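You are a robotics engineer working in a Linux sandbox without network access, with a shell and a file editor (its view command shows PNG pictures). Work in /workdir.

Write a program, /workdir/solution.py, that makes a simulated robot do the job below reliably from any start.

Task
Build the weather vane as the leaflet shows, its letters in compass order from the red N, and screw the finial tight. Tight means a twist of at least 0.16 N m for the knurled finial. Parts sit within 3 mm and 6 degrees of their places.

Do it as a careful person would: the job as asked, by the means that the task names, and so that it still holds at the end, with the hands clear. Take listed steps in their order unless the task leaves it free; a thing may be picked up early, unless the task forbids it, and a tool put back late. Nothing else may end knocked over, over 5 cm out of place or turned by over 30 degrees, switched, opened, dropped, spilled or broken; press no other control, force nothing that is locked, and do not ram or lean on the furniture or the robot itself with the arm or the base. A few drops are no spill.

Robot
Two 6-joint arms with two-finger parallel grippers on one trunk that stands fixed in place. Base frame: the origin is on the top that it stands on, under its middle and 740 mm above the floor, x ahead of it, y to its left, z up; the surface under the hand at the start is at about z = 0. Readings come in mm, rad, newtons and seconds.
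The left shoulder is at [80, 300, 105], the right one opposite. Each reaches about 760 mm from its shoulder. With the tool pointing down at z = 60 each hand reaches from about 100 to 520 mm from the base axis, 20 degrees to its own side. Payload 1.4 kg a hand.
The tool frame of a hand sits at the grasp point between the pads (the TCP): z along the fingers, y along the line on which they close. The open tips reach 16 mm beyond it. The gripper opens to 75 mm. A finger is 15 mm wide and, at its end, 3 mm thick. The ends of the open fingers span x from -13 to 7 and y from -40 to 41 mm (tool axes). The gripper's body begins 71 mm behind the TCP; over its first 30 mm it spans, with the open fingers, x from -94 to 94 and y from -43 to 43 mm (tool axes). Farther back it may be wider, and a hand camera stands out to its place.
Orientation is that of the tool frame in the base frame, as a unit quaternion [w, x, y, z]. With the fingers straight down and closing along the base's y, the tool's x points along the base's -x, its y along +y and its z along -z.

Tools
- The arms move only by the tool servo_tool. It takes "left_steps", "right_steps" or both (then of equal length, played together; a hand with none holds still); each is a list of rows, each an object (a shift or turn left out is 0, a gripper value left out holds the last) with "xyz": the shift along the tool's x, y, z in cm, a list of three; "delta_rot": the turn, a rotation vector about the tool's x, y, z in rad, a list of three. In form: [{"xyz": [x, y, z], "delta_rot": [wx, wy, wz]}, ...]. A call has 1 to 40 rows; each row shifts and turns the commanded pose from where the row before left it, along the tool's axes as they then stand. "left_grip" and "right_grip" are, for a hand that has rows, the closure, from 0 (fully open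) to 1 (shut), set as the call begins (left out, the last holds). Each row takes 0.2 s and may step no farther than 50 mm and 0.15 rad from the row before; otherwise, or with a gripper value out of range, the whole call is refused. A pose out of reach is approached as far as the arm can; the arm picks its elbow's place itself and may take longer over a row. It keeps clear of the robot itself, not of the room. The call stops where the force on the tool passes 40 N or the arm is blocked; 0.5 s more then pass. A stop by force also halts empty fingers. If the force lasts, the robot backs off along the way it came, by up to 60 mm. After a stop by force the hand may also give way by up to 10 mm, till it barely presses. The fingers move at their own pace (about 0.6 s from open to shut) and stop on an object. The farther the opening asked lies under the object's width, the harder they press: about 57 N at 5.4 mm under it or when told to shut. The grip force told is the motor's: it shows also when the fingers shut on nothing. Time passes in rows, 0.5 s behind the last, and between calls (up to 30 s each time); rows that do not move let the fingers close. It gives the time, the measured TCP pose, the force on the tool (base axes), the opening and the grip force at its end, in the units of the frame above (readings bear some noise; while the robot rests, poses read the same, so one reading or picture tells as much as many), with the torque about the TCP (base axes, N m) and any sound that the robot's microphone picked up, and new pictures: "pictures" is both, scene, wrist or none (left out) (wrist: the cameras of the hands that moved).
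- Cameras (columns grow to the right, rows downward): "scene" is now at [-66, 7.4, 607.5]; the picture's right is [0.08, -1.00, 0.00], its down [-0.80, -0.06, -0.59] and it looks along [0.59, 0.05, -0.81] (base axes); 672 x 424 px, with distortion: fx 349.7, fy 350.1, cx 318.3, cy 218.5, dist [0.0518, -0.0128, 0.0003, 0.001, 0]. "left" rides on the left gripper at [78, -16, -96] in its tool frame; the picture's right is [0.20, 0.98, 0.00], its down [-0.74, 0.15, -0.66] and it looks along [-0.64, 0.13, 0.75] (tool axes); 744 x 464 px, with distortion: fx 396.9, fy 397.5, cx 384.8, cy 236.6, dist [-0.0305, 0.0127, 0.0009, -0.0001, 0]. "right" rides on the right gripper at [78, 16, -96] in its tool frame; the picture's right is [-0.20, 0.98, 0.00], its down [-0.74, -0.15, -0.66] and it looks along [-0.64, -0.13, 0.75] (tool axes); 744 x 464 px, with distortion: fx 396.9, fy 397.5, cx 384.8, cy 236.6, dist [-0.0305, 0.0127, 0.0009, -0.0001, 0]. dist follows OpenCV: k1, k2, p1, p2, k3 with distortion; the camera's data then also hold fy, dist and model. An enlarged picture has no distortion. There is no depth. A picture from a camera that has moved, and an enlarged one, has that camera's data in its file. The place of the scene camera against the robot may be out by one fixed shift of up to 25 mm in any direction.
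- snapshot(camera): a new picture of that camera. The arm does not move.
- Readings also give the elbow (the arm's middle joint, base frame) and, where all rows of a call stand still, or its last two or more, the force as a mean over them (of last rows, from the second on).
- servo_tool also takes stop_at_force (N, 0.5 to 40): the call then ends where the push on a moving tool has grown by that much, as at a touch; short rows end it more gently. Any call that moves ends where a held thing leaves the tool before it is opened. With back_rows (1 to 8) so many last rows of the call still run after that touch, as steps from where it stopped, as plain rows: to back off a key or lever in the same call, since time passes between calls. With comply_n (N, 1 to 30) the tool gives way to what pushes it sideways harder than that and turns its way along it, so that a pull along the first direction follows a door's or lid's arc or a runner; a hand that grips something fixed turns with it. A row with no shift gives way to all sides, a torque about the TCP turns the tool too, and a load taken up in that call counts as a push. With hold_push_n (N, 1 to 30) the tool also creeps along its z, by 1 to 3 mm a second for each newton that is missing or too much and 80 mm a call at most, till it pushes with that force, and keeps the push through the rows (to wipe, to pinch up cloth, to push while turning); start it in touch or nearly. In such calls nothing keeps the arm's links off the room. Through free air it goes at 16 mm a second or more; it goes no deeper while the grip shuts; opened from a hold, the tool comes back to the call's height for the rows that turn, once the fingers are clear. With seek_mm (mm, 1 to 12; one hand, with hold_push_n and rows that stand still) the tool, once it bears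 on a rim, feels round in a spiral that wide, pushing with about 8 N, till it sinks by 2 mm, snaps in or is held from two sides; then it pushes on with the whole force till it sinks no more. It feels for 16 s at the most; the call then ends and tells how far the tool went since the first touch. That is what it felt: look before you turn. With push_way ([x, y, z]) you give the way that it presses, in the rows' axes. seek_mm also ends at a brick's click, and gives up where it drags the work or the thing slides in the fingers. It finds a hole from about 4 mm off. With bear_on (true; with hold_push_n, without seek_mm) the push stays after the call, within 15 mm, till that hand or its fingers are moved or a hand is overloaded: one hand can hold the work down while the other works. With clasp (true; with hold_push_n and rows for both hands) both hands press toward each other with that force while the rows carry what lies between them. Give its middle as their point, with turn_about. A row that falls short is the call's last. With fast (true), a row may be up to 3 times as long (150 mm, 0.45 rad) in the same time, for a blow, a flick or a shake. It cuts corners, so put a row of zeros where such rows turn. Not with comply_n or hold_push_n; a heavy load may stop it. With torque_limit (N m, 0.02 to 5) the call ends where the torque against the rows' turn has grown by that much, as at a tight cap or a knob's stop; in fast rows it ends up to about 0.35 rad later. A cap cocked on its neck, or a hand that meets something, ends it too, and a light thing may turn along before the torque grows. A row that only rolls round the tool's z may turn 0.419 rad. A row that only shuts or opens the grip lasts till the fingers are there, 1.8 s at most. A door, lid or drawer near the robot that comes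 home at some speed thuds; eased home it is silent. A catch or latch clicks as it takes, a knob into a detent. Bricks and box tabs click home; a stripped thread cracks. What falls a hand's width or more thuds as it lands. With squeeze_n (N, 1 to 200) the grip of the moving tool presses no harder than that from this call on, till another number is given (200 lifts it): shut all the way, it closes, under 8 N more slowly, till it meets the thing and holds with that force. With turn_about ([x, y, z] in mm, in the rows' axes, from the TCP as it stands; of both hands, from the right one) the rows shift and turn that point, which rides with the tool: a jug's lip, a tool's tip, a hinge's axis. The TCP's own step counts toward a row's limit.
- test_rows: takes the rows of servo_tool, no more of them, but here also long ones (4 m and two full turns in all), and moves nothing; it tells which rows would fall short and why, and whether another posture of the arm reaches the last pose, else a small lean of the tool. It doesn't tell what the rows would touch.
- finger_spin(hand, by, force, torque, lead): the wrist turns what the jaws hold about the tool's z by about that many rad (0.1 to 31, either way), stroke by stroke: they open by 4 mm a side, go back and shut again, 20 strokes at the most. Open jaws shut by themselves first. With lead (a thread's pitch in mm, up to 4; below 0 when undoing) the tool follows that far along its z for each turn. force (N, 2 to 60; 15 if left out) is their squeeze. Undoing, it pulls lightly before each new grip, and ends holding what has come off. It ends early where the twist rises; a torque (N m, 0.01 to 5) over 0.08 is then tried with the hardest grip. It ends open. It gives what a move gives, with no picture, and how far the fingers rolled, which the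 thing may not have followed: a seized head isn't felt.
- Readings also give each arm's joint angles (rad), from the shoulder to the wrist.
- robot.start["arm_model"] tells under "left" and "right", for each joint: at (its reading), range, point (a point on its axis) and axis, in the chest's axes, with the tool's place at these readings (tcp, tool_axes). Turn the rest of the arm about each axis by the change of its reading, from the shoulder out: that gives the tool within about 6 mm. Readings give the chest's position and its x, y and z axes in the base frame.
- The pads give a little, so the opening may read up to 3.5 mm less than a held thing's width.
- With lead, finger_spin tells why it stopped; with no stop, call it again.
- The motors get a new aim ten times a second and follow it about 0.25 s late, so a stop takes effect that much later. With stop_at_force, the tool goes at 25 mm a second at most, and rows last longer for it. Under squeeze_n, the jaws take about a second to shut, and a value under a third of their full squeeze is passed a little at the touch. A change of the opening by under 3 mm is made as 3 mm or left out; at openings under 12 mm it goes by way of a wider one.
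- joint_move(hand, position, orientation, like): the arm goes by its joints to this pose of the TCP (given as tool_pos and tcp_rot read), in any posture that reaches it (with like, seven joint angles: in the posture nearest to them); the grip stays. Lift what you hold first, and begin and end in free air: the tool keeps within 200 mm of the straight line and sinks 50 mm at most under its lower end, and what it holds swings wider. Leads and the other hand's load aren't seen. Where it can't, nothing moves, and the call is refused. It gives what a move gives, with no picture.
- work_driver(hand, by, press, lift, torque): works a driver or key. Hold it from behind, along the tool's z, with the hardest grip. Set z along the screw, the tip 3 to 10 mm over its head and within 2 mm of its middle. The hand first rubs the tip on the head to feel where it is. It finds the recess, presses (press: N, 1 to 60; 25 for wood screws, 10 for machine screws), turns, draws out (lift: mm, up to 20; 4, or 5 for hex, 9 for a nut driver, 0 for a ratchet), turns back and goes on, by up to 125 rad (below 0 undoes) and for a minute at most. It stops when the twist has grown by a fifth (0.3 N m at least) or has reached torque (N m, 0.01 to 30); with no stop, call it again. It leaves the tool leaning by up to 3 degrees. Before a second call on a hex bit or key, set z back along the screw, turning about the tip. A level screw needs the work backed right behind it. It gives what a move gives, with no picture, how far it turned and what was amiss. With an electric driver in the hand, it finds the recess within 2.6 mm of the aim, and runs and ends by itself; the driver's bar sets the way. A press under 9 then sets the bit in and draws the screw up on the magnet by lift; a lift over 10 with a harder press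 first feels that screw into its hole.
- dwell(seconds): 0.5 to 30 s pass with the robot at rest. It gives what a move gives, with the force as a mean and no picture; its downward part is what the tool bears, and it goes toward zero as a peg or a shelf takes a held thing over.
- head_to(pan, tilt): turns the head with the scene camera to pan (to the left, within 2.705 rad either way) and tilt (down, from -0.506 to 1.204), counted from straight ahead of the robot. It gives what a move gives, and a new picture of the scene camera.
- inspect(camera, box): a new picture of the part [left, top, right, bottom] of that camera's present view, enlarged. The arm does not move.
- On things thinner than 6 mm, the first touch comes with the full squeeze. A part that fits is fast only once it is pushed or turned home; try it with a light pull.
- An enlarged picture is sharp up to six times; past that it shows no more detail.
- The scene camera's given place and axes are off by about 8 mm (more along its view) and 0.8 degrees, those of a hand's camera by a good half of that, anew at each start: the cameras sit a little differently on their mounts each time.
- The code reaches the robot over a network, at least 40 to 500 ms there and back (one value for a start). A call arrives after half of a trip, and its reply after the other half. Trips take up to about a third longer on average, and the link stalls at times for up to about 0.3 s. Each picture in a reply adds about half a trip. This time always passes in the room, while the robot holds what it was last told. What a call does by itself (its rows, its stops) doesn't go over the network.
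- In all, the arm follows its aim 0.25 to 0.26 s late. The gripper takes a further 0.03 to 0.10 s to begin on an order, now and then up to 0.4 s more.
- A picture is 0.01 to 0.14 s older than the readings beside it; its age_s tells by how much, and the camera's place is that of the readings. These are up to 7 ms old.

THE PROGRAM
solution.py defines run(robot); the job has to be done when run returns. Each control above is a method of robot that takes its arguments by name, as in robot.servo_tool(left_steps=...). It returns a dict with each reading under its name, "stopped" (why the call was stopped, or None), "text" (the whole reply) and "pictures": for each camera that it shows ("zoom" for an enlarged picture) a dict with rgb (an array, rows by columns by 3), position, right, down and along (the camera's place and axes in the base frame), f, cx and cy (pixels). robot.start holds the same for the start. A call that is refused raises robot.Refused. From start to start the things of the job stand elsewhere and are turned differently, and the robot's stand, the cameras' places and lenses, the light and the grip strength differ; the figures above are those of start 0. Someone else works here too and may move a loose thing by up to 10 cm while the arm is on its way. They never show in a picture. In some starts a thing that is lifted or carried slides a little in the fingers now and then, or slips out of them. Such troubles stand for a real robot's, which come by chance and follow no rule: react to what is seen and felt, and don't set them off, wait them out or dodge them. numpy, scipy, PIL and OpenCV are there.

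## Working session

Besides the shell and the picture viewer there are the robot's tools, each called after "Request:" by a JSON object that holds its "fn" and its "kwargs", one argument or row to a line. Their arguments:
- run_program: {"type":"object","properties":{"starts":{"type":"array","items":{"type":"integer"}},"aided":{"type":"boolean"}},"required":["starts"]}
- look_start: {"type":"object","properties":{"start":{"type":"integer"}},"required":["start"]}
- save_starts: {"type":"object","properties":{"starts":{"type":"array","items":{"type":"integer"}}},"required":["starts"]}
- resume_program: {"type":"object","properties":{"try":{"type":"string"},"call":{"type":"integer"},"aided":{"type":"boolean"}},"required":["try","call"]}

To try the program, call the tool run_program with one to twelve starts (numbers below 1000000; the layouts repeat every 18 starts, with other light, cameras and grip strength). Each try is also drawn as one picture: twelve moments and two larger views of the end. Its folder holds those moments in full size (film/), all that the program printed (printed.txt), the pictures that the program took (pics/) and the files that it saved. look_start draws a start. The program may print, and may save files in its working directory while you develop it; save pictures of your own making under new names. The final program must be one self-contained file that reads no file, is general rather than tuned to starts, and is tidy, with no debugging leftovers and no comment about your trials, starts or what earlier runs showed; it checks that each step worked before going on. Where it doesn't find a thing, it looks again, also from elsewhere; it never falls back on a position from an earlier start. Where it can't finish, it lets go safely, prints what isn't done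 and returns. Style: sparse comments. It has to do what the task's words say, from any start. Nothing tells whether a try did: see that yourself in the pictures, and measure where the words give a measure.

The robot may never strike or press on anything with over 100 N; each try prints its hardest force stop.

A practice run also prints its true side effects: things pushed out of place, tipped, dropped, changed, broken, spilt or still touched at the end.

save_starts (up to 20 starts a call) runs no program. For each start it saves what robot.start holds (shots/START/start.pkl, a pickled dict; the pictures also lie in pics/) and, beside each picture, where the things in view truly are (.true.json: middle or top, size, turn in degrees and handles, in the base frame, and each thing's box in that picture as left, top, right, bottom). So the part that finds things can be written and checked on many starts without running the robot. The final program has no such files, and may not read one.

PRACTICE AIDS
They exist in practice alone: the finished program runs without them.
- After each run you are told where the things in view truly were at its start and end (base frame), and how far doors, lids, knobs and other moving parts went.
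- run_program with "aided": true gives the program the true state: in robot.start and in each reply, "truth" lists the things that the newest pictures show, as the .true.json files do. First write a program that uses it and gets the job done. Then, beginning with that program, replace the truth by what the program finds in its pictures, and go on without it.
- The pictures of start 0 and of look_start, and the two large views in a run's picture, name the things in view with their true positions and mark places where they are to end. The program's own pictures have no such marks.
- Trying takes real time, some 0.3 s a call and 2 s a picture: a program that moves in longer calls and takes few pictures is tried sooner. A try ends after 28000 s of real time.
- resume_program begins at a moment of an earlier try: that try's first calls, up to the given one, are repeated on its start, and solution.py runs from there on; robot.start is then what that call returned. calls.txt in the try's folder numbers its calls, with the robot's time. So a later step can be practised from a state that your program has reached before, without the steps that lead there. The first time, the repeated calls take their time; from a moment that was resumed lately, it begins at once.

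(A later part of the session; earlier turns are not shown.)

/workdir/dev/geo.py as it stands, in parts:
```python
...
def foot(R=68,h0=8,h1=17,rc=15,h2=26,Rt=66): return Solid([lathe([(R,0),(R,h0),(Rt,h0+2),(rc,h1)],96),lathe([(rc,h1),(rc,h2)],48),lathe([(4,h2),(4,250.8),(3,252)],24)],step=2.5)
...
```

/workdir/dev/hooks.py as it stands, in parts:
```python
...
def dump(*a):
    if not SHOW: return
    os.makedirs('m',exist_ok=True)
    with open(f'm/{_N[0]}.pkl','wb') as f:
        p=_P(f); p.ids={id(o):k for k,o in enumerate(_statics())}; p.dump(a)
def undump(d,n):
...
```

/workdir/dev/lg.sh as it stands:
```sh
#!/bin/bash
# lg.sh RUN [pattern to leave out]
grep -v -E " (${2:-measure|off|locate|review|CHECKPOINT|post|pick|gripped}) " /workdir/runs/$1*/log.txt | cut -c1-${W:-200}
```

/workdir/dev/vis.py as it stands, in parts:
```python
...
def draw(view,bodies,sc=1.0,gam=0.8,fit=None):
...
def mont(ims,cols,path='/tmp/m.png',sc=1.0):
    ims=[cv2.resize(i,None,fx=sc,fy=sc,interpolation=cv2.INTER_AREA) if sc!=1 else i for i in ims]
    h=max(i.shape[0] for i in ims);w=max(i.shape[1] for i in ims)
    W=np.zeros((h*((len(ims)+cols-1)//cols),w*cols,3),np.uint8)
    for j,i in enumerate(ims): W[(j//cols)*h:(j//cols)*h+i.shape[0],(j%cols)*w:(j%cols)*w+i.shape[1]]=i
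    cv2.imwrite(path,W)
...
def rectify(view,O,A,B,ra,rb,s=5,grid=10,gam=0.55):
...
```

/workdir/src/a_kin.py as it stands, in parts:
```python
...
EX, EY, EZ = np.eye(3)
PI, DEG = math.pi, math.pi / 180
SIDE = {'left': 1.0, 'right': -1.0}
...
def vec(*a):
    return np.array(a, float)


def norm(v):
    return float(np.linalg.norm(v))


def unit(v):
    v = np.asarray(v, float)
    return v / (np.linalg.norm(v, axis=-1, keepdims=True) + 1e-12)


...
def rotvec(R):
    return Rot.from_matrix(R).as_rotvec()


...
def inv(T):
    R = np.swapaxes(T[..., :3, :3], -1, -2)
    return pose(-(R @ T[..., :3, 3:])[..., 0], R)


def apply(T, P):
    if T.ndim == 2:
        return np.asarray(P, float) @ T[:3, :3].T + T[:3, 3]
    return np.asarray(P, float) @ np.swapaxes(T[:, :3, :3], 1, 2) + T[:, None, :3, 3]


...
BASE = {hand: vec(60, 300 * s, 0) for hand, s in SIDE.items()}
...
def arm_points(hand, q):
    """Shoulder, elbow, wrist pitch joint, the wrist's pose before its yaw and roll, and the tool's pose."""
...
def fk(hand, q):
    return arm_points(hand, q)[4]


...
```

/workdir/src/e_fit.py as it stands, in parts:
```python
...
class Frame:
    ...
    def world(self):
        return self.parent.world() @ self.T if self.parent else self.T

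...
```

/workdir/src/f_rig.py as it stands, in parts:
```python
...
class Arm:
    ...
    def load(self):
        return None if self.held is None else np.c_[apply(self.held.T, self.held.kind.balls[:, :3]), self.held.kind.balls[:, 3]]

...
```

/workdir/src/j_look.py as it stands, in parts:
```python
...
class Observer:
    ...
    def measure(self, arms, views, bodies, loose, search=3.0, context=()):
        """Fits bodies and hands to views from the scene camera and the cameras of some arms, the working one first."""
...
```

```bash
cd /workdir; cat > dev/t_err.py <<'EOF'
exec(open('/workdir/dev/vis.py').read()); exec(open('/workdir/dev/hooks.py').read())
np.set_printoptions(precision=1)
D={}
for run in ('016_start4','026_start0','026_start2','025_start4'):
    cks=sorted(glob.glob(f'runs/{run}/ck*.pkl'),key=lambda p:int(p.split('ck')[-1][:-4]))
    for h in SIDE:
        S={}
        for c in cks:
            st=pickle.load(open(c,'rb'))
            for q,e in st['arms'][h]['errors']: S[tuple(q.round(3))]=(q,e)
        D[run,h]=list(S.values())
        print(run,h,len(S))
        if run.startswith('026'):
          for q,e in S.values():
            d=inv(fk(h,q))@fk(h,q+e)
            print('  ',np.round(q,2).tolist(),e/DEG,(fk(h,q+e)-fk(h,q))[:3,3], rotvec(fk(h,q+e)[:3,:3]@fk(h,q)[:3,:3].T)/DEG)
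pickle.dump(D,open('/tmp/err.pkl','wb'))
EOF
python dev/t_err.py
```

```text
016_start4 left 22
016_start4 right 39
026_start0 left 19
   [0.07, -0.24, 2.47, 0.18, 0.85, 0.74] [ 0.5  0.5 -1.4  3.  -0.2 -0.9] [-2.1  2.7  0.2] [-0.5  2.7  1.1]
   [-0.28, -0.04, 1.5, 0.85, 0.78, 0.61] [-0.8 -0.5 -1.2  2.5 -2.4 -3. ] [-7.5  1.2  2.1] [0.9 2.7 2.4]
   [-0.29, 0.02, 2.32, -0.05, 0.77, 0.59] [ 0.4  0.2 -0.8  2.2 -0.3 -1.6] [-1.1  3.4 -1.8] [0.1 2.8 1.5]
   [0.17, -0.43, 2.59, 0.33, 0.59, 0.68] [ 1.1  2.3 -1.   0.7  0.9 -0.6] [ 0.6  2.5 -4.1] [-1.4  2.1  1. ]
   [-0.71, -0.1, 1.52, 0.9, -0.4, -0.33] [-1.5  2.  -2.5  4.  -4.1 -6.1] [-3.4 -0.2 -2.6] [-0.1  1.4  5.3]
   [-0.29, 0.02, 1.41, 1.08, 0.64, 0.74] [ 0.1  0.8 -1.2  1.8 -0.5 -1.7] [-1.8  1.8 -1.6] [0.3 2.4 1.5]
   [-0.3, -0.01, 2.1, 0.43, 0.65, 0.75] [ 0.9  0.9 -1.2  2.4  0.8 -0.3] [-1.3  4.2 -1.2] [-0.1  2.4  0.7]
   [1.01, -0.41, 2.47, 0.64, 0.59, -0.37] [ 0.9  2.1 -0.4 -0.4  2.4 -1.3] [3.7 0.6 0.3] [-3.1 -1.2  0.9]
   [-0.25, 0.13, 1.94, 0.38, 0.38, -0.79] [ 1.2  0.9 -1.3  2.   1.7 -0.5] [0.6 4.3 0.2] [-1.2  2.2  0.5]
   [-0.97, 0.1, 1.97, 0.66, -0.97, -1.09] [ 0.1 -0.7  2.2 -1.9 -0.2  0.2] [-1.3  4.1 -5.1] [-0.1 -0.3  0.1]
   [-0.76, 0.53, 1.17, 1.14, -0.31, 0.34] [ 0.3  0.9 -1.1  1.7  0.4 -1. ] [-1.7  2.7 -2.7] [0.4 1.3 1.2]
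   [0.72, -0.32, 2.45, 0.41, 0.45, -0.68] [ 1.2  1.2 -0.7  0.4  2.2 -1.2] [1.6 0.8 2.1] [-2.8 -0.6  0.8]
   [-0.41, -0.13, 2.21, 0.31, -0.23, -1.44] [ 1.1 -0.1  0.   0.6  1.6 -0.7] [-0.6  2.9 -1.1] [-1.3  1.   0.5]
   [0.47, -0.2, 2.38, 0.28, 0.31, -0.89] [ 1.4  1.2 -0.7  0.5  2.3 -1.2] [0.9 2.1 0.3] [-2.9  0.1  0.8]
   [-0.24, 0.37, 1.61, 0.68, 0.61, -0.41] [ 0.8  1.3 -2.   2.7  1.6 -0. ] [0.  2.5 2.1] [-0.9  2.2  0.1]
   [-0.94, -0.3, 2.28, 0.39, -0.68, -0.65] [ 0.7 -0.7  1.   0.1  1.5 -0.1] [-2.6  3.2 -4.5] [-0.4  1.1 -0.3]
   [0.39, 0.44, 1.37, 1.19, 0.55, 1.4] [ 0.8  1.9 -3.2  2.8  0.7 -1. ] [0.3 3.9 1.7] [-1.5  1.5  1.5]
   [0.57, 0.12, 1.64, 1.13, 0.5, 1.15] [ 0.5  1.2 -2.1  2.   0.6 -1.7] [-0.5  0.3  3. ] [-1.8  1.1  1.8]
   [0.1, 0.39, 1.4, 1.23, -0.34, -1.25] [ 0.8  0.7 -1.7  1.5  1.6 -1.5] [1.5 0.6 2.4] [-1.7 -0.1  2.1]
026_start0 right 12
   [0.32, -0.06, 1.33, 1.19, -0.72, -0.68] [-1.2 -1.   1.2 -0.2 -0.7  0.7] [-1.4 -5.6 -0.6] [ 0.7  0.7 -1.2]
   [0.67, 0.93, 1.01, 0.44, 0.23, 0.21] [ 0.4 -0.2  0.4 -0.2  1.2  2.8] [-1.7  2.1  0.8] [ 1.3  0.1 -2.5]
   [0.66, 1.0, 0.75, 0.64, 0.22, 0.2] [ 0.4 -0.6  1.2 -0.6  1.2  2.9] [-2.8  2.1 -0.5] [ 1.2  0.1 -2.5]
   [1.15, 0.73, 1.32, 0.32, 0.18, 0.15] [0.5 0.2 0.1 0.1 1.4 2.6] [-3.   0.4 -2.7] [ 0.3  0.6 -2.3]
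   [0.33, -0.05, 1.31, 1.2, -0.7, -0.7] [-0.7  1.  -2.2  2.3 -0.4  0.1] [-0.5 -3.2  3.4] [-0.   1.2 -0.5]
   [0.51, -0.27, 1.56, 0.95, -0.45, -0.37] [ 0.4 -1.4  0.5  0.5  1.3  1.1] [-5.5 -3.9  1.6] [-0.1  0.1 -1.3]
   [0.21, 0.47, 1.25, 1.23, -0.93, -1.35] [ 0.   0.7 -1.8  1.6  1.1  1. ] [ 0.5 -2.1  0.8] [-1.2  1.1 -0.8]
   [0.24, 0.48, 1.26, 1.2, -0.95, -1.37] [-0.4 -0.4 -0.6  1.1  1.5  1.4] [-0.4 -6.5  2.6] [-1.6  0.8 -1.5]
   [0.75, -0.01, 2.25, -0.18, -0.26, -0.17] [ 0.6 -0.9 -0.6  2.3  2.   2.2] [-3.  -2.   2.6] [-0.3  1.7 -2.2]
   [0.19, 0.46, 1.27, 1.24, -0.96, -1.39] [-0.8 -1.3  1.8 -0.6  0.4  1.6] [-3.  -7.4 -0.7] [-0.5  1.2 -1.8]
   [0.56, 0.18, 1.92, 0.22, -0.73, -0.64] [ 0.4 -0.7 -0.2  1.1  2.2  2. ] [-1.4 -2.3  1.4] [-1.2  1.1 -2.2]
   [0.52, 0.48, 1.26, 1.03, -0.77, -1.11] [ 0.2  0.1 -0.7  0.7  1.1  1.7] [-0.7 -1.3  0.9] [-1.1  0.8 -1.3]
026_start2 left 6
   [0.6, 0.18, 2.02, 1.22, 0.48, -0.94] [-2.5  3.5 -3.5  3.9 -0.7 -0.4] [ 3.1 -7.9  1.6] [-1.6  3.8 -2.4]
   [-0.25, -0.51, 2.39, 1.06, 0.55, -1.93] [ 1.6  5.  -1.5  2.5 -1.8  4.7] [  1.3   8.2 -13.2] [ 3.2  3.  -2.1]
   [0.11, -0.41, 2.41, 0.51, -0.14, -1.53] [-0.9  5.7 -2.   1.3 -1.5  2.5] [  1.2  -0.1 -19.8] [ 2.1  5.6 -2.1]
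   [-0.53, -0.33, 2.26, 0.55, 0.43, -0.73] [ 1.8  4.7 -2.3  4.1 -0.9  4.9] [  6.2  12.5 -18.6] [ 5.1  2.4 -1.4]
   [-0.5, -0.43, 2.15, 1.08, 0.57, 1.02] [ 2.1  4.4 -1.7  4.2 -1.5  5.8] [  4.6  13.1 -11.2] [ 4.2  2.1 -2.2]
   [-0.53, -0.57, 2.16, 1.09, 0.49, 0.84] [ 2.4  3.9 -1.   4.  -0.8  6.1] [  3.4  13.4 -11.9] [ 4.5  2.2 -2.2]
026_start2 right 15
   [0.59, 0.0, 2.05, 0.91, -0.53, -1.25] [ 1.  -1.5  1.1 -1.7  1.9  2.7] [-0.4 -0.   1.3] [-0.7 -1.4 -1.7]
   [1.42, -0.32, 2.56, 0.37, 0.93, 0.93] [ 2.3  0.2 -0.2  1.2  2.6  4.1] [-4.8  2.9  3.5] [ 2.1 -1.4 -1.1]
   [1.21, -0.38, 2.57, 0.17, 0.74, 0.57] [ 2.6 -0.1 -0.6  1.9  3.   4.2] [-7.   2.7  3.2] [ 1.5 -0.5 -1.6]
   [1.28, -0.09, 1.54, 0.71, 0.4, 0.26] [ 2.3  0.3 -0.4 -0.1  2.8  1.8] [-8.7  4.9  3. ] [ 0.9 -0.4 -1. ]
   [0.89, 0.04, 1.39, 0.9, -0.81, -0.6] [ 2.3 -0.  -0.9  0.3  4.4  1.4] [-4.3  4.4 -0.2] [-1.7 -1.6 -1.5]
   [0.89, -0.01, 1.66, 0.69, -0.81, -0.61] [ 2.  -0.1 -0.6  0.5  3.8  1.2] [-4.2  3.4 -0.7] [-1.7 -1.2 -1.3]
   [0.89, -0.06, 1.86, 0.47, -0.82, -0.6] [ 1.7 -0.3 -0.6  0.7  3.4  1.3] [-3.2  2.3  0.1] [-1.5 -0.7 -1.6]
   [0.87, 0.1, 2.29, -0.14, -0.85, -0.57] [ 1.4 -1.2  0.9 -0.6  2.6  1.5] [-4.7  1.2  0.6] [-0.7 -0.5 -1.3]
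   [0.68, 0.79, 1.2, 0.41, 0.24, 0.23] [ 0.8 -0.8  1.1 -0.8  2.   2. ] [-3.5  2.7  2.7] [ 0.5 -0.9 -1.9]
   [0.95, 0.01, 1.42, 1.01, -0.53, -0.51] [ 2.2 -0.3  0.5 -1.6  4.1  3.2] [-2.8  5.2 -0.9] [-0.8 -1.  -2.7]
   [0.97, -0.01, 2.1, 0.34, -0.5, -0.47] [ 1.  -1.4  1.4 -1.5  2.2  1.6] [-2.2 -0.5  0.8] [ 0.1 -1.  -1.5]
   [0.33, -0.06, 1.9, 1.16, -0.97, -1.39] [-0.3 -1.4  1.2 -0.8  0.9  0.6] [-1.2 -3.9 -0.9] [-0.6 -0.8 -0.7]
   [0.33, -0.06, 1.89, 1.16, -0.98, -1.4] [-0.3 -1.   0.6 -0.4  1.1  0.1] [ 0.3 -4.1 -0.4] [-0.8 -1.  -0.5]
   [1.4, 0.22, 1.6, 0.81, 0.15, -0.88] [ 1.7 -0.   0.9 -1.6  2.8  2.3] [-5.6  2.9 -0.6] [ 1.  -1.5 -1.6]
   [1.41, 0.22, 1.57, 0.84, 0.17, -0.87] [ 1.6  0.1  1.  -1.9  2.4  2. ] [-5.8  4.1 -2.3] [ 1.  -1.3 -1.3]
025_start4 left 19
025_start4 right 42
```

```bash
cd /workdir; W=170 dev/lg.sh 026_start2 'measure|review|CHECKPOINT|gripped|off' | head -120
```

```text
3s c7 i0 mount left 0.98 [76.5 -15.6 -94.1]
7s c15 i0 mount right 0.99 [80.2 14.6 -95]
42s c30 i1 PLAN long sleeve left slide 7.39 18 0 0
52s c33 i1 locate left 0 10 0 [0 0]
53s c35 i3 TROUBLE the long sleeve is not where it was
66s c52 i4 locate right 0.8 11 8 [1.86 2.5]
68s c52 i5 examine long sleeve (0.93 0.93 0.93 0.93 0.93 0.62 0.63 0.94 0.94 0.94 0.12 0.13 0.13) [0.57 75.2] [249.7 -64.9 0.44] [0 0 1]
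70s c52 i6 PLAN long sleeve right slide 6.8 18 0 0
74s c54 i6 locate right 0.6 12 9 [5.86 2.67]
77s c59 i9 pick miss [0.75 -0.01 -1.71]
79s c61 i9 width 16.4 [1.34 1.46 -1.08]
81s c64 i10 DELIVER slide 8.04 0
84s c66 i10 locate right 0 0 0 [0 0]
133s c135 i34 TROUBLE the long sleeve does not go in
146s c150 i35 DELIVER slide 6.28 0
153s c152 i35 locate right 0 0 0 [0 0]
198s c204 i53 seated long sleeve 0.91 [-0.25 0.44 -0.45] [-0.13 -0.18 0.24]
198s c204 i53 PLAN four-way hub right slide 9.49 14.6 0 0
200s c206 i53 locate right 0 1 0 [0 0]
207s c217 i58 pick miss [-0.82 -0.35 -0.24]
208s c219 i58 width 14.3 [-1.11 -0.07 -1.63]
210s c222 i59 DELIVER slide 3.46 0
214s c224 i59 locate right 0.68 5 5 [4.52 2.43]
240s c252 i68 turn four-way hub 0.84 316.1 86.2
240s c252 i69 seated four-way hub 0.9 [-0.35 0.09 -0.61] [0.18 -0.35 -0.25]
241s c252 i69 PLAN west letter left peg 3.41 6 0 0
241s c252 i69 post right 71 1.49 160.7
243s c254 i69 locate right 0.63 10 6 [1.97 1.29]
246s c256 i70 locate left 0.45 5 1 [6.44 5.26]
255s c271 i76 pick miss [-3.18 -2.86 -0.06]
256s c273 i76 width 5 [-0.05 1.71 0.52]
259s c276 i77 DELIVER peg 1.94 0
259s c276 i77 post right 0 0.48 164.2
261s c278 i77 locate left 0 7 0 [0 0]
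264s c282 i78 turn four-way hub -1.15 261.3 87.6
286s c311 i85 turn four-way hub 1.15 480.3 22.6
286s c311 i86 seated west letter 0.86 [0.24 -0.16 -0.27] [-0.43 -0.07 -0.12]
286s c311 i86 PLAN north letter left peg 4.24 6 0 0
286s c311 i86 post right 0 0.78 111.4
289s c313 i86 locate left 0.54 4 2 [11 1.73]
296s c324 i91 pick miss [0.22 0.81 0.04]
297s c326 i91 width 4.7 [0.4 -3.1 -1.93]
299s c329 i92 DELIVER peg 1.24 0
299s c329 i92 post right 0 0.75 113.3
302s c331 i92 locate left 0 12 0 [0 0]
305s c335 i93 turn four-way hub -1.15 394 77
323s c355 i104 turn four-way hub 1.15 332.3 63.3
345s c380 i116 turn four-way hub 1.15 1005.5 122.9
345s c380 i117 seated north letter 0.76 [-0.02 0.24 -1.14] [-0.94 -0.58 0.48]
346s c380 i117 PLAN east letter left peg 8.71 6 0 165
349s c382 i117 locate left 0.52 10 5 [10.1 3.95]
355s c390 i121 pick miss [0.19 1.37 -1.55]
370s c396 i121 turn four-way hub 13.8 60.7 20.9
370s c396 i122 swept 82.5 [1.21 -0.96 96.7]
371s c396 i122 PLAN east letter left peg 6.79 6 0 75
376s c398 i122 locate left 0.46 11 6 [2.13 0.53]
377s c400 i124 TROUBLE the north letter is not where it was
390s c416 i124 turn four-way hub -60.8 445.1 -74.4
393s c416 i125 PLAN east letter left peg 8.28 6 0 135
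395s c416 i125 TROUBLE the left arm finds no free way
403s c429 i125 turn four-way hub 1.05 381.4 -72.5
405s c429 i126 PLAN east letter left peg 8.26 6 0 135
411s c432 i126 locate right 0.54 8 4 [6.07 0.38]
413s c434 i128 TROUBLE the west letter is not where it was
425s c450 i128 turn four-way hub -1.24 445.4 -74.2
426s c450 i129 PLAN east letter left peg 8.29 6 0 135
429s c450 i129 TROUBLE the left arm finds no free way
437s c463 i129 turn four-way hub 1.05 389 -72.3
439s c463 i130 PLAN east letter left peg 8.26 6 0 135
444s c466 i130 locate right 0.6 8 4 [2.14 0.42]
446s c468 i132 TROUBLE the west letter is not where it was
458s c484 i132 turn four-way hub -1.24 452.1 -76
459s c484 i133 PLAN east letter left peg 8.31 6 0 135
462s c484 i133 TROUBLE the left arm finds no free way
462s c484 i133 END the left arm finds no free way 562.1
```

```bash
cd /workdir; cat > dev/t_err2.py <<'EOF'
exec(open('/workdir/dev/vis.py').read())
D=pickle.load(open('/tmp/err.pkl','rb'))
def d6(A,B): return np.r_[B[:3,3]-A[:3,3], rotvec(B[:3,:3]@A[:3,:3].T)]
def jac(h,q): return np.array([d6(fk(h,q),fk(h,q+1e-4*e))/1e-4 for e in np.eye(6)]).T
def grav(h,q):
    s,e,w,H,T=arm_points(h,q); m=[((s+e)/2,1.2),((e+w)/2,1.0),(H[:3,3],0.6),(apply(T,(-30,0,-100)),0.9)]
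    def U(q):
        s,e,w,H,T=arm_points(h,q); return 1.2*((s+e)/2)[2]+1.0*((e+w)/2)[2]+0.6*H[2,3]+0.9*apply(T,(-30,0,-100))[2]
    return np.array([-(U(q+1e-4*e)-U(q))/1e-4 for e in np.eye(6)])/100
W=np.r_[[1/2.0]*3,[1/(0.5*DEG)]*3]
def feats(h,q,mode):
    J=jac(h,q); F=[J*2.5*DEG]
    if 'g' in mode: F.append(J*grav(h,q)*vec(0,0.15,0.2,0.5,1,1)*DEG)
    if 's' in mode: F.append(J*np.tanh(grav(h,q)*5)*0.4*DEG)
    if 'm' in mode:
        R=fk(h,q)[:3,:3]; F.append(np.block([[R*1.5,0*R],[0*R,R*0.5*DEG]]))
    if 'l' in mode: F.append(J*(q-vec(0,0.2,1.8,0.7,0,0))*0.8*DEG)
    if 'b' in mode:
        r=fk(h,q)[:3,3]-BASE[h]; F.append(np.block([[np.eye(3)*2,np.cross(np.eye(3),r).T*0.3*DEG],[np.zeros((3,3)),np.eye(3)*0.3*DEG]]))
    return np.hstack(F)
for (run,h),S in D.items():
    if run.startswith('025'): continue
    Q=np.array([s[0] for s in S]); E=np.array([s[1] for s in S]); Y=np.array([d6(fk(h,q),fk(h,q+e)) for q,e in S]); out=[]
    for mode in ('0','N','c','cg','cm','cgm','cgml','cgmb','cgms','cgmN'):
        R=[]
        F=np.array([feats(h,q,mode) for q in Q])
        for i in range(len(S)):
            k=np.linalg.norm(Q-Q[i],axis=1)>0.5
            if not k.any(): continue
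            w=1/(((Q[i]-Q[k])**2).sum(-1)+1e-3)**2
            if mode=='0': p=0*Y[i]
            elif mode=='N': p=d6(fk(h,Q[i]),fk(h,Q[i]+w@E[k]/(w.sum()+0.3)))
            else:
                A=(F[k]*W[:,None]).reshape(-1,F.shape[2]); y=(Y[k]*W).ravel(); x=np.linalg.solve(A.T@A+np.eye(A.shape[1]),A.T@y); p=F[i]@x
                if 'N' in mode: p=p+w@(Y[k]-F[k]@x)/(w.sum()+5)
                if mode=='cgm' and i==0: xs=x
            r=Y[i]-p; R.append((norm(r[:3]),norm(r[3:])/DEG))
        R=np.array(R); out.append(f'{mode} {np.median(R[:,0]):.1f}/{np.median(R[:,1]):.1f} max {R[:,0].max():.0f}/{R[:,1].max():.1f}')
    print(run,h,' | '.join(out)); print('    ',xs)
EOF
python dev/t_err2.py
```

```text
016_start4 left 0 4.4/1.0 max 9/2.5 | N 2.2/0.8 max 6/2.4 | c 5.0/0.7 max 8/2.8 | cg 3.4/0.6 max 5/2.4 | cm 4.1/0.7 max 8/2.5 | cgm 3.3/0.7 max 6/2.4 | cgml 3.7/0.7 max 5/2.4 | cgmb 3.2/0.7 max 6/2.3 | cgms 3.3/0.7 max 6/2.4 | cgmN 2.5/0.7 max 6/2.3
     [-0.03 -0.81  0.29 -0.19  0.07  0.16  0.    0.94  0.2  -0.62  1.78 -0.08  0.26 -0.31 -0.39  0.43  0.6   0.11]
016_start4 right 0 3.1/1.0 max 9/2.2 | N 2.3/1.0 max 7/3.0 | c 2.7/0.8 max 8/2.6 | cg 2.4/0.9 max 8/2.6 | cm 2.0/0.8 max 7/2.6 | cgm 1.8/0.8 max 7/2.6 | cgml 2.0/0.9 max 6/2.6 | cgmb 1.9/0.8 max 5/2.6 | cgms 1.8/0.8 max 7/2.6 | cgmN 1.6/0.9 max 6/2.9
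     [ 0.02  0.04  0.15 -0.23  0.16  0.04  0.    0.26 -0.39  0.1  -0.24  0.03 -0.22  0.02 -2.48 -0.04  0.57  0.  ]
026_start0 left 0 3.9/2.7 max 8/5.4 | N 2.7/0.8 max 8/4.9 | c 2.9/1.1 max 7/4.4 | cg 3.1/1.2 max 7/4.5 | cm 3.4/0.9 max 8/4.5 | cgm 3.5/0.9 max 8/4.5 | cgml 3.7/0.9 max 8/4.7 | cgmb 2.1/0.8 max 7/4.6 | cgms 3.5/0.9 max 8/4.6 | cgmN 2.5/0.7 max 9/4.7
     [ 0.24  0.18 -0.31  0.18  0.18 -0.6   0.   -0.02  0.34  0.97 -1.05  0.04  0.01 -0.26 -0.67  0.32  1.23 -0.05]
026_start0 right 0 4.2/2.3 max 8/2.8 | N 3.3/1.0 max 6/1.7 | c 4.8/1.0 max 7/1.3 | cg 4.2/1.1 max 7/1.5 | cm 3.3/1.1 max 5/1.4 | cgm 3.4/1.2 max 6/1.4 | cgml 4.0/1.1 max 6/1.5 | cgmb 3.7/1.1 max 6/1.4 | cgms 3.4/1.2 max 6/1.5 | cgmN 4.0/1.1 max 6/1.2
     [ 0.04 -0.28 -0.21 -0.11  0.4   0.88  0.    0.46  0.26  0.82  0.09 -0.    0.77  1.1  -1.19  0.15  0.46 -0.11]
026_start2 left 0 18.0/5.4 max 23/6.4 | N 12.9/1.5 max 17/3.7 | c 10.1/0.7 max 20/1.5 | cg 10.0/0.8 max 21/1.6 | cm 10.6/0.7 max 19/1.6 | cgm 10.5/0.8 max 20/1.6 | cgml 8.3/1.8 max 18/2.8 | cgmb 6.7/0.8 max 17/1.2 | cgms 10.5/0.8 max 20/1.6 | cgmN 10.2/0.8 max 20/1.6
     [ 0.35  1.81 -0.21  1.09 -0.46  1.5   0.    0.07 -0.67 -0.89  1.74 -0.12  1.56 -0.93 -1.48  0.57  0.69  0.54]
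026_start2 right 0 5.4/2.3 max 10/2.9 | N 3.7/0.9 max 8/1.5 | c 4.5/0.9 max 7/2.0 | cg 4.1/1.0 max 7/2.2 | cm 3.6/0.9 max 6/1.8 | cgm 3.6/1.0 max 11/1.8 | cgml 3.7/1.1 max 11/1.8 | cgmb 2.3/0.6 max 4/1.6 | cgms 3.6/1.0 max 11/1.8 | cgmN 3.0/0.9 max 12/1.4
     [ 0.4  -0.15  0.08 -0.75  0.6   0.61  0.    0.2   0.61  0.37  0.11  0.05 -0.74  0.8  -1.75  1.38  0.94 -0.08]
```

```bash
cd /workdir; W=260 dev/lg.sh 026_start0 'review|CHECKPOINT|gripped' | sed -n '18,75p' | sed 's/(\(long s\|four-w\|foot\)/(\1/g' | cut -c1-250
```

```text
76s c54 i9 off [-0.18 -0.7 4.96] [-0.09 0 0.6] [0.16 0.12 0.19]
78s c58 i9 measure ((long s (0.97/89 0.94/107 0.89/107)) (foot (0.98/102 0.90/66 0.96/100))) ([0.71 0.49 -0.63 0.15] [-0.12 -0.72 -0.1 0.12] [0.62 0.13 0 0] [0.02 0.01 -0.05 0.54])
78s c58 i10 off [0.18 -0.31 -8.16] [0.2 0.07 0.9] [0.15 0.12 0.67]
82s c62 i10 measure ((long s (0.97/83 0.94/108 0.95/100)) (foot (0.93/114 0.81/82 0.94/117))) ([0.48 2.5 -0.82 0.33] [-0.37 -1.31 0.32 0.17] [0.58 0.16 -0 0] [0.09 -0.09 -0.13 0.57])
82s c62 i11 off [0.5 -0.02 -57.2] [0.28 -0.03 -0.11] [0.11 0.11 0.19]
86s c66 i11 measure ((long s (0.92/77 0.93/108 0.95/95)) (foot (0.98/309 0.92/127 0.99/49))) ([3.03 1.74 -3.66 0.37] [1.3 0.04 -1.44 0.77] [3.87 0.78 0 0] [0.04 -0.1 0.02 0.36])
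86s c66 i12 off [0.55 0.08 -109.2] [0.2 0.07 -0.23] [0.11 0.12 0.16]
90s c70 i12 measure ((long s (0.91/73 0.94/108 0.58/7)) (foot (0.93/426 0.93/125 0.95/120))) ([-0.38 0.5 0.63 0.29] [-0.62 0.96 -0.54 0.18] [-0.2 0.01 0 0] [0.06 0.07 0.06 0.24])
90s c70 i13 off [0.34 -0.42 -159.1] [-0.5 0.06 0.18] [0.14 0.12 0.18]
93s c74 i13 measure ((long s (0.78/72 0.90/108 0.00/0)) (foot (0.87/402 0.96/283 0.86/129))) ([-0.3 0.15 0.22 0.73] [-0.17 0.31 -0.03 0.14] [-0.12 -0.16 0 0] [0.47 -0.09 -0.88 1])
93s c74 i14 off [0.82 0.29 -209.7] [-0.27 -0.49 -0.2] [0.17 0.19 0.12]
96s c78 i14 measure ((long s (0.90/70 0.91/90 0.00/0)) (foot (0.81/459 0.96/273 0.83/129))) ([-0.64 -1.31 -0.02 0.3] [0.01 0.35 0 0.1] [-0.1 0.08 0 0] [0.48 -0.03 0.16 0.59])
96s c78 i15 off [-0.19 0.22 -222.4] [0.5 -0.32 -0.33] [0.18 0.18 0.14]
99s c83 i15 measure ((long s (0.84/139 0.91/135 0.00/0)) (foot (0.89/465 0.92/132 0.92/129))) ([-0.26 -0.5 -0.34 0.48] [-0.87 0.18 -0.19 0.23] [-0.13 -0.25 -0.37 2.41] [0.09 0.02 0 0])
99s c83 i16 seated long sleeve 0.88 [-0.21 0.2 -0.37] [0.02 -0.23 -2.4]
100s c83 i16 PLAN four-way hub right lay 23.8 14.6 0 0
102s c85 i16 locate right 0.84 2 2 [3.16 2.39]
103s c87 i17 measure ((four-w (0.92/36 0.90/387))) ([-0.18 -0.09 -0.04 0.36] [0.78 -0.15 -0.25 0.25])
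105s c90 i18 measure ((four-w (0.86/22 0.91/305))) ([-2.9 1.7 -1.89 0.39] [-0.02 -0.36 -0.09 0.44])
107s c93 i19 measure ((four-w (0.27/6 0.90/295))) ([-0.06 0.44 0.14 0.07] [-0.01 0.22 -0.01 0.08])
107s c93 i20 pick miss [0.96 -0.17 0.1]
108s c95 i20 width 14.3 [-1.18 0.87 -0.7]
111s c98 i20 measure ((four-w (0.90/21 0.94/207))) ([-1.15 -0.13 -1.27 0.08] [-0.24 -0.31 -0.8 0.4])
111s c98 i21 DELIVER lay 4.28 0
120s c101 i21 locate right 0.74 5 5 [4.26 0.49]
121s c103 i22 measure ((four-w (0.00/0 0.91/207))) ([0 0 0 0] [0.02 0 0.19 0.43])
125s c108 i23 measure ((four-w (0.00/0 0.90/325))) ([-0.5 0.95 1.02 0.39] [0.5 -0.95 -0.09 0.35])
125s c108 i24 PLAN four-way hub left slide 9.6 14.6 0 0
125s c108 i24 post right 19 2.39 103.4
127s c110 i24 locate right 0.78 1 1 [1.55 1.09]
130s c112 i25 locate left 0.49 10 5 [3.66 1.22]
131s c114 i26 measure ((four-w (0.85/536 0.89/351))) ([1.01 0.02 -0.12 0.19] [0.13 -1.52 -0.11 0.47])
133s c117 i27 measure ((four-w (0.86/480 0.83/295))) ([0.57 -0.02 -0.11 0.35] [0.26 0.35 -0.45 0.26])
135s c120 i28 measure ((four-w (0.85/475 0.85/297))) ([0.16 0.33 -0.08 0.22] [0.33 0.04 -0.45 0.16])
135s c120 i29 pick miss [0.43 -0.53 0.46]
137s c122 i29 width 14.3 [1.21 -0.68 0.09]
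140s c125 i29 measure ((four-w (0.86/391 0.76/119))) ([-0.39 0.45 -3.11 0.19] [-0.01 0.73 0.34 0.9])
140s c125 i30 DELIVER slide 3.04 0
140s c125 i30 post right 0 1.35 106.4
144s c127 i30 locate left 0 0 0 [0 0]
147s c131 i31 measure ((four-w (1.00/13 0.86/129 0.80/314)) (foot (1.00/76 0.73/119 0.50/95)) (long s (0.00/0 0.00/0 0.00/0))) ([-4.4 -3.39 -1.41 4.12] [0.08 -0.22 1.82 0.28] [1.9 0.31 -0 0] [-0.5 -0.36 0.46 2.78])
147s c131 i32 off [8.67 3.02 6.92] [-0.97 -2.27 0.85] [0.24 0.23 0.27]
150s c135 i32 measure ((four-w (0.79/25 0.85/131 0.90/317)) (foot (1.00/65 0.67/94 0.45/89)) (long s (0.00/0 0.00/0 0.00/0))) ([-0.62 -0.8 0.11 1.23] [0.16 0.14 -0.21 0.18] [-0.04 0.01 -0 0] [0.11 -0.17 0.11 1.09])
150s c135 i33 off [1.65 1.91 4.4] [-0.71 0.09 -0.66] [0.22 0.16 0.74]
154s c139 i33 measure ((four-w (0.91/25 0.81/134 0.86/313)) (foot (1.00/67 0.55/96 0.43/89)) (long s (0.00/0 0.00/0 0.00/0))) ([-0.08 0.01 0.34 0.41] [0.16 -0.12 0.04 0.1] [-0.07 -0.08 -0 0] [0.03 -0.06 -0.02 0.26])
154s c139 i34 off [-0.31 0.8 4.67] [-0.15 0.18 -0.22] [0.2 0.16 0.34]
157s c143 i34 measure ((four-w (1.00/12 0.79/134 0.62/310)) (foot (1.00/69 0.73/98 0.42/99)) (long s (0.00/0 0.00/0 0.00/0))) ([0.44 0.47 0.38 0.11] [0 0.41 0.02 0.35] [-0.01 0.05 0 0] [0 -0.01 -0.03 0.2])
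157s c143 i35 off [-2.47 1.28 4.12] [0.81 1.78 -0.34] [0.25 0.16 0.31]
161s c147 i35 measure ((four-w (1.00/12 0.85/134 0.86/233)) (foot (1.00/80 0.50/100 0.35/93)) (long s (0.00/0 0.00/0 0.00/0))) ([-2.69 -1.33 0.93 0.93] [-0.48 -0.27 0.13 0.38] [0.01 0 -0 0] [0 0.01 0.09 0.29])
161s c147 i36 off [2.15 0.42 13.3] [0.36 -0.38 0.38] [0.3 0.24 0.3]
165s c151 i36 measure ((four-w (0.89/25 0.84/140 0.90/313)) (foot (1.00/70 0.60/100 0.37/93)) (long s (0.00/0 0.00/0 0.00/0))) ([0.92 0.57 0.01 0.34] [0.35 -0.15 0.54 0.07] [0.51 0.11 0 0] [0.01 0.01 -0.05 0.15])
165s c151 i37 off [-0.06 -0.38 5.32] [-0.02 0.12 -0.13] [0.25 0.18 0.26]
168s c155 i37 measure ((four-w (1.00/4 0.80/140 0.72/306)) (foot (1.00/69 0.68/105 0.45/99)) (long s (0.00/0 0.00/0 0.00/0))) ([-0.29 2.08 0.22 1.25] [-0.15 1.05 0.35 0.2] [0.8 0.14 0 0] [-0.12 -0.05 -0.03 0.47])
168s c155 i38 off [-0.89 -0.47 5.31] [2.48 2.75 -0] [0.25 0.18 0.25]
173s c159 i38 measure ((four-w (0.50/25 0.84/134 0.74/239)) (foot (1.00/83 0.83/108 0.44/96)) (long s (0.00/0 0.00/0 0.00/0))) ([3.98 0.47 -2.57 1.44] [1.37 0.66 -0.83 0.86] [3.23 0.65 0 0] [0.02 0.01 0.03 0.24])
173s c159 i39 off [-1.02 -0.71 9.55] [0.88 -0.58 0.23] [0.29 0.18 0.41]
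176s c163 i39 measure ((four-w (1.00/12 0.76/134 0.76/310)) (foot (1.00/66 0.76/93 0.53/88)) (long s (0.00/0 0.00/0 0.00/0))) ([0.08 -0.16 -0.42 0.53] [0.14 0.63 0.52 0.21] [0.05 -0.01 0 0] [0.08 0 -0.04 0.21])
176s c163 i40 off [-0.36 0.48 3.92] [-0.39 -0.14 -0.29] [0.25 0.16 0.73]
```

```bash
cd /workdir; cat > dev/und.py <<'EOF'
exec(open('/workdir/dev/vis.py').read()); exec(open('/workdir/dev/hooks.py').read())
SHOW=False
def note(*a): print(*map(_fmt,a))
EOF
cat > /tmp/a.py <<'EOF'
exec(open('/workdir/dev/und.py').read())
ims=[]
for n in (31,36):
    w,arms,views,bodies,loose,search,context=undump('026_start0',n)
    ims+=[draw(v,bodies+arms[0].fingers) for v in views]
mont(ims,3,sc=0.75)
EOF
python /tmp/a.py
```

```text
(no output)
```

View /tmp/m.png

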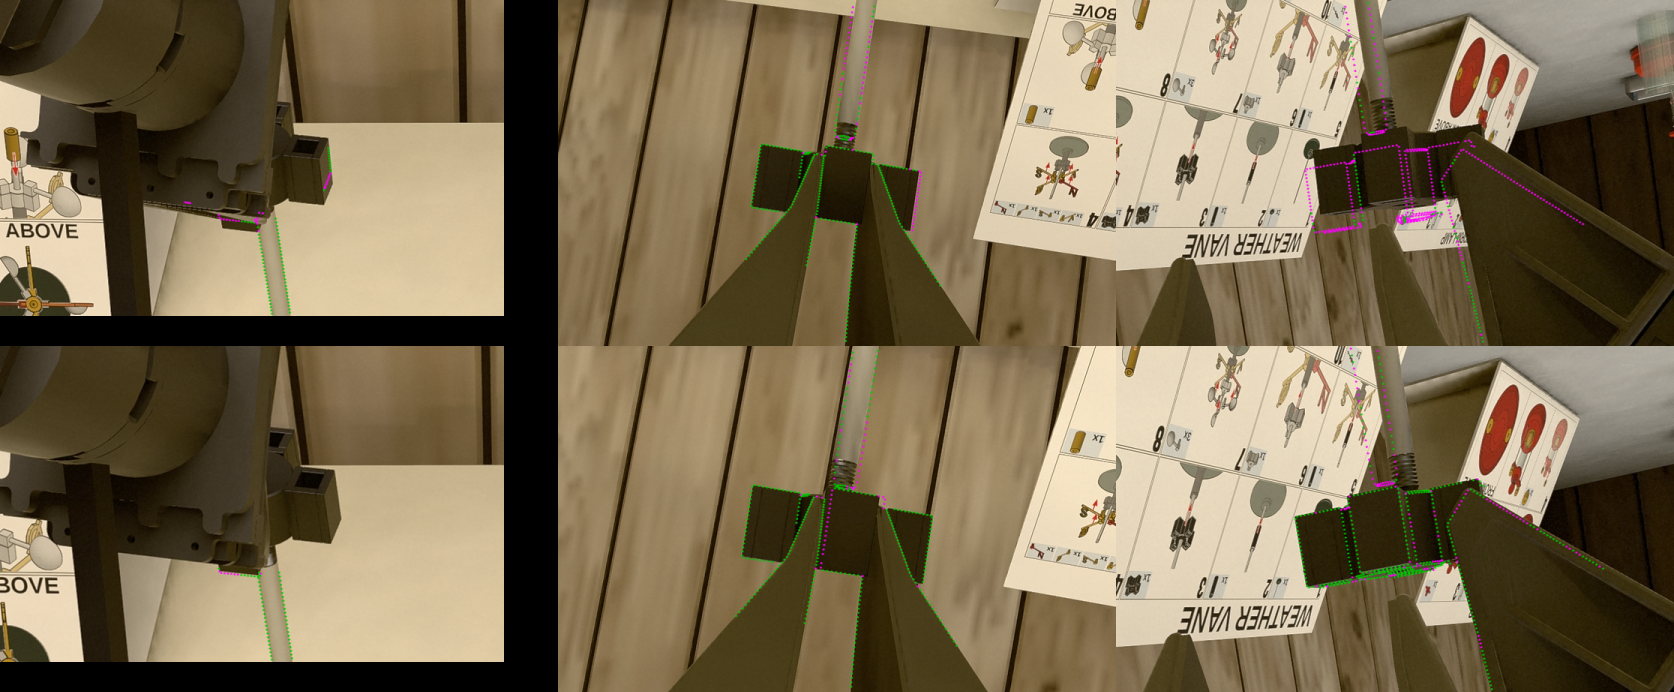

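```bash
cd /workdir; grep -n -E "measure \(\(long s.*foot" runs/026_start2/log.txt | cut -c1-120 | head -3; cat > /tmp/a.py <<'EOF'
exec(open('/workdir/dev/und.py').read())
ims=[]
for run,n in (('026_start0',6),('026_start0',7),('026_start2',36),('026_start2',60)):
    try: w,arms,views,bodies,loose,search,context=undump(run,n)
    except Exception as e: print(e); continue
    fit=w.measure(arms,views,bodies,loose,search,context)
    F=w.bench.foot.T
    for v in views:
        e=v.frame.world()[:3,3]-F[:3,3]; d=unit(e*(1,1,0)); a=np.cross(EZ,d)
        ims.append(rectify(v,F[:3,3]+d*3.8,a,EZ,(-8,8),(232,258),s=16,grid=5,gam=0.8))
mont(ims,6)
EOF
python /tmp/a.py | cut -c1-150
```

```text
37:86s c69 i11 measure ((long s (0.00/0 0.89/114)) (foot (0.97/88 0.81/39))) ([-2.86 4.19 1.1 0.39] [0.47 -0.02 -0 0] [0
39:88s c72 i12 measure ((long s (0.00/0 0.92/113)) (foot (1.00/55 0.90/57))) ([-0.86 0.95 0.92 0.15] [0.5 0.18 -0 0] [0.
41:90s c75 i13 measure ((long s (0.00/0 0.90/115)) (foot (1.00/58 0.93/53))) ([0.77 -0.59 0.48 0.3] [-0.06 -0.02 -0 0] [
[Errno 2] No such file or directory: '/workdir/runs/026_start0/m/6.pkl'
measure ((long s (0.91/89 0.93/106 0.86/118)) (foot (0.87/103 0.67/49 0.82/108))) ([-7.38 -1.19 2.33 2.64] [-2.1 0.2 -2.9 1.54] [-4.87 -1.17 -0 0] [-0
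measure ((long s (0.89/72 0.90/114)) (foot (0.89/111 0.75/40))) ([0.26 3.71 -2.5 1.97] [-3.13 -1.14 -0 0] [0.61 0.21 -1.11 2.06])
measure ((four-w (0.86/367 0.88/219)) (foot (0.96/90 0.95/107)) (long s (0.00/0 0.00/0))) ([-2.03 7.37 1.18 2.09] [-0.1 -0.09 -0 0] [0.67 -0.13 -0.86 
```

View /tmp/m.png

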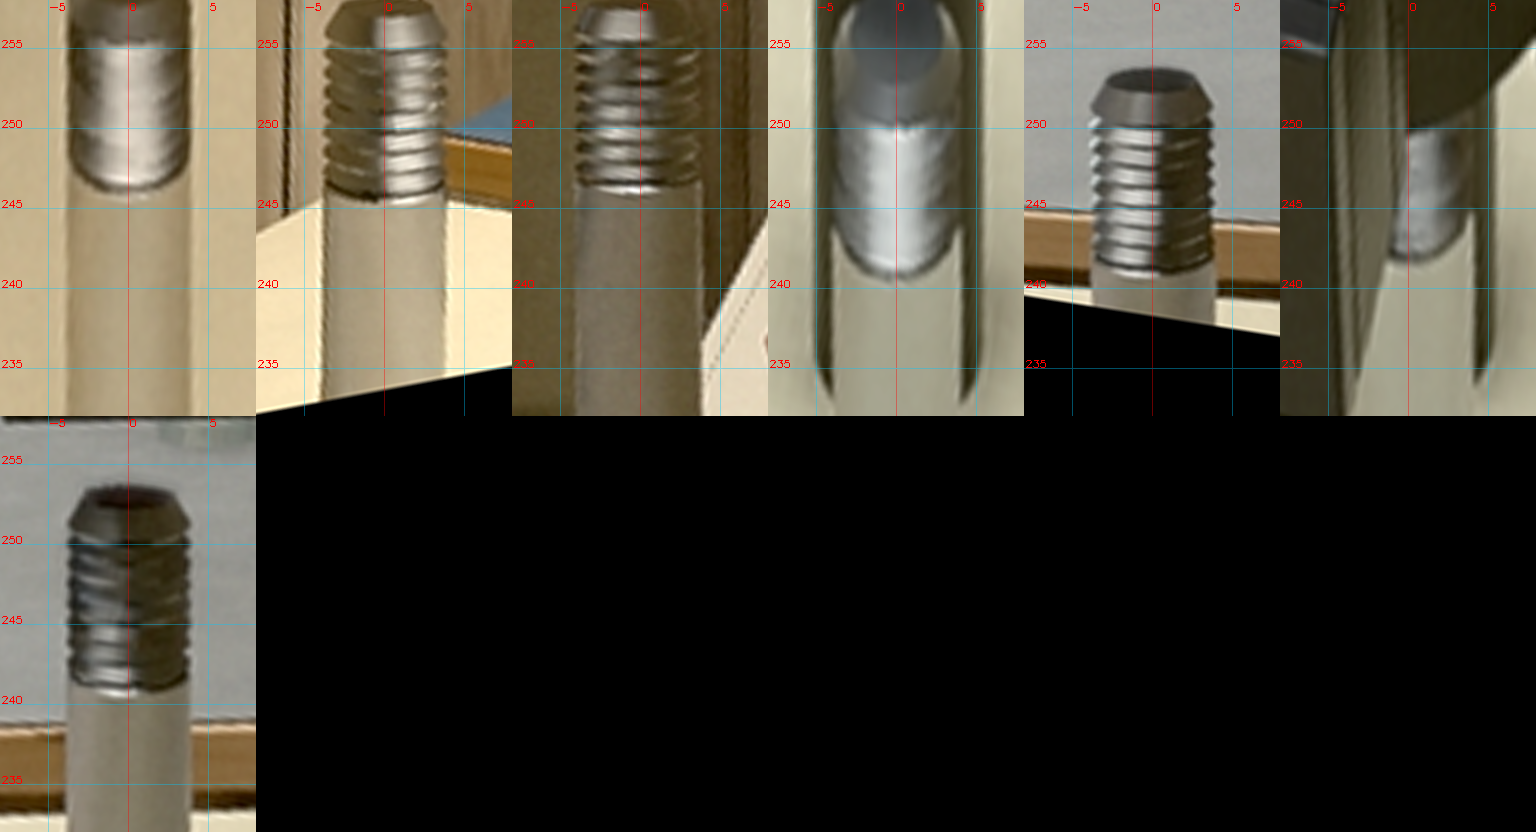

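```bash
cd /workdir; cat dev/fake.py | head -50; cat dev/p1.py | head -40; ls runs/026_start2/ck*; python - <<'EOF'
import json,glob
print({tuple(t['size']) for f in glob.glob('/workdir/shots/*/pics/*scene*.true.json') for t in (lambda j: j if isinstance(j,list) else j.get('things',[]))(json.load(open(f))) if 'foot' in t.get('name','') or 'mast' in t.get('name','')})
EOF
```

```text
# loads a checkpoint with a motionless fake robot, to try planning offline
exec(open('/workdir/dev/vis.py').read()); exec(open('/workdir/dev/hooks.py').read())
import tempfile
def fake(run,call):
    d=glob.glob(f'/workdir/runs/{run}*')[0]; os.chdir(tempfile.mkdtemp())
    class R: pass
    r=R(); r.start=pickle.load(open('/workdir/shots/0/start.pkl','rb')); r.Refused=Exception
    return restore(r,f'{d}/ck{call}.pkl')[0]
exec(open('/workdir/dev/vis.py').read())
KINDS={k.name:k for k in [LONG_SLEEVE,BRASS_SLEEVE,HUB4,HUB3,CUP,FISH,FINIAL,FOOT,LETTER_RACK,CUP_RACK,LEAFLET]+LETTERS}
class FA:
    def __init__(s,h): s.hand=h; s.held=None
    def error(s,q): return 0*q
    def shyness(s,T): return np.zeros(T.shape[:-2])
    def balls(s): return np.zeros((0,4))
class FR: arms={h:FA(h) for h in SIDE}
def load(k):
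    wall,cam,L=pickle.load(open(f'sv/found{k}.pkl','rb')); b=Bench(FR); b.wall=wall
    b.things=[Thing(KINDS[n],T) for n,T,q in L]; b.foot=b.things[0]; return b
def desc(p):
    if p.arm is None: return 'NONE'
    T=p.part.world()@p.symmetry@p.grasp; U=p.site.goal(p.height)@p.grasp
    f=lambda T:f"lean {math.degrees(math.acos(-T[2,2])):.0f} q {np.round(ik(p.arm.hand,T),1)}"
    return f"{p.arm.hand[0]} c {p.cost:.1f} w {p.width:.0f} h {p.height:.0f} | {f(T)} | {f(U)}"
if __name__=='__main__':
  for k in map(int,sys.argv[1:]):
    b=load(k); print(k,b.foot.T[:3,3]); z=COLLAR; done=[]
    for kind in (LONG_SLEEVE,HUB4,'L',LONG_SLEEVE,HUB3,'C',BRASS_SLEEVE,FISH,FINIAL):
        if kind in 'LC' if isinstance(kind,str) else False:
            hub=done[-1]; n=4 if kind=='L' else 3
            for j,kk in enumerate(LETTERS if kind=='L' else [CUP]*3):
                c=[t for t in b.things if t.kind is kk and t.parent is None]
                if not c: continue
                t0=time.time(); part=c[0]; res=[]
                for S in turns(12):
                    p=plan_transfer(b,part,[Site(hub,S@pose((SOCKET_R,0,HUB_HEIGHT)),PEG)]); res.append(p)
                print('  ',kk.name,f'{time.time()-t0:.1f}s',' '.join(f'{p.cost:.0f}' for p in res),desc(min(res,key=lambda p:p.cost)))
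                b.things.remove(part)
            continue
        c=[t for t in b.things if t.kind is kind and t.parent is None]
        seat=z; z+=kind.solid.points[:,2].max() if kind is not FISH else 26
        if not c:
            part=Thing(kind,pose((0,0,seat))); part.parent=b.foot; b.things.append(part); done.append(part); continue
        t0=time.time()
        p=min((plan_transfer(b,part,[Site(b.foot,S@pose((0,0,seat)),MAST_TOP-seat,True) for S in turns(24)]) for part in c),key=lambda p:p.cost)
        print('  ',kind.name,f'{time.time()-t0:.1f}s',desc(p))
        part=p.part or c[0]; part.parent=b.foot; part.T=pose((0,0,seat)); done.append(part)
runs/026_start2/ck150.pkl
runs/026_start2/ck204.pkl
runs/026_start2/ck252.pkl
runs/026_start2/ck30.pkl
runs/026_start2/ck311.pkl
runs/026_start2/ck380.pkl
runs/026_start2/ck396.pkl
runs/026_start2/ck416.pkl
runs/026_start2/ck429.pkl
runs/026_start2/ck450.pkl
runs/026_start2/ck463.pkl
runs/026_start2/ck484.pkl
runs/026_start2/ck50.pkl
runs/026_start2/ck52.pkl
{(136.0, 136.0, 252.0)}
```

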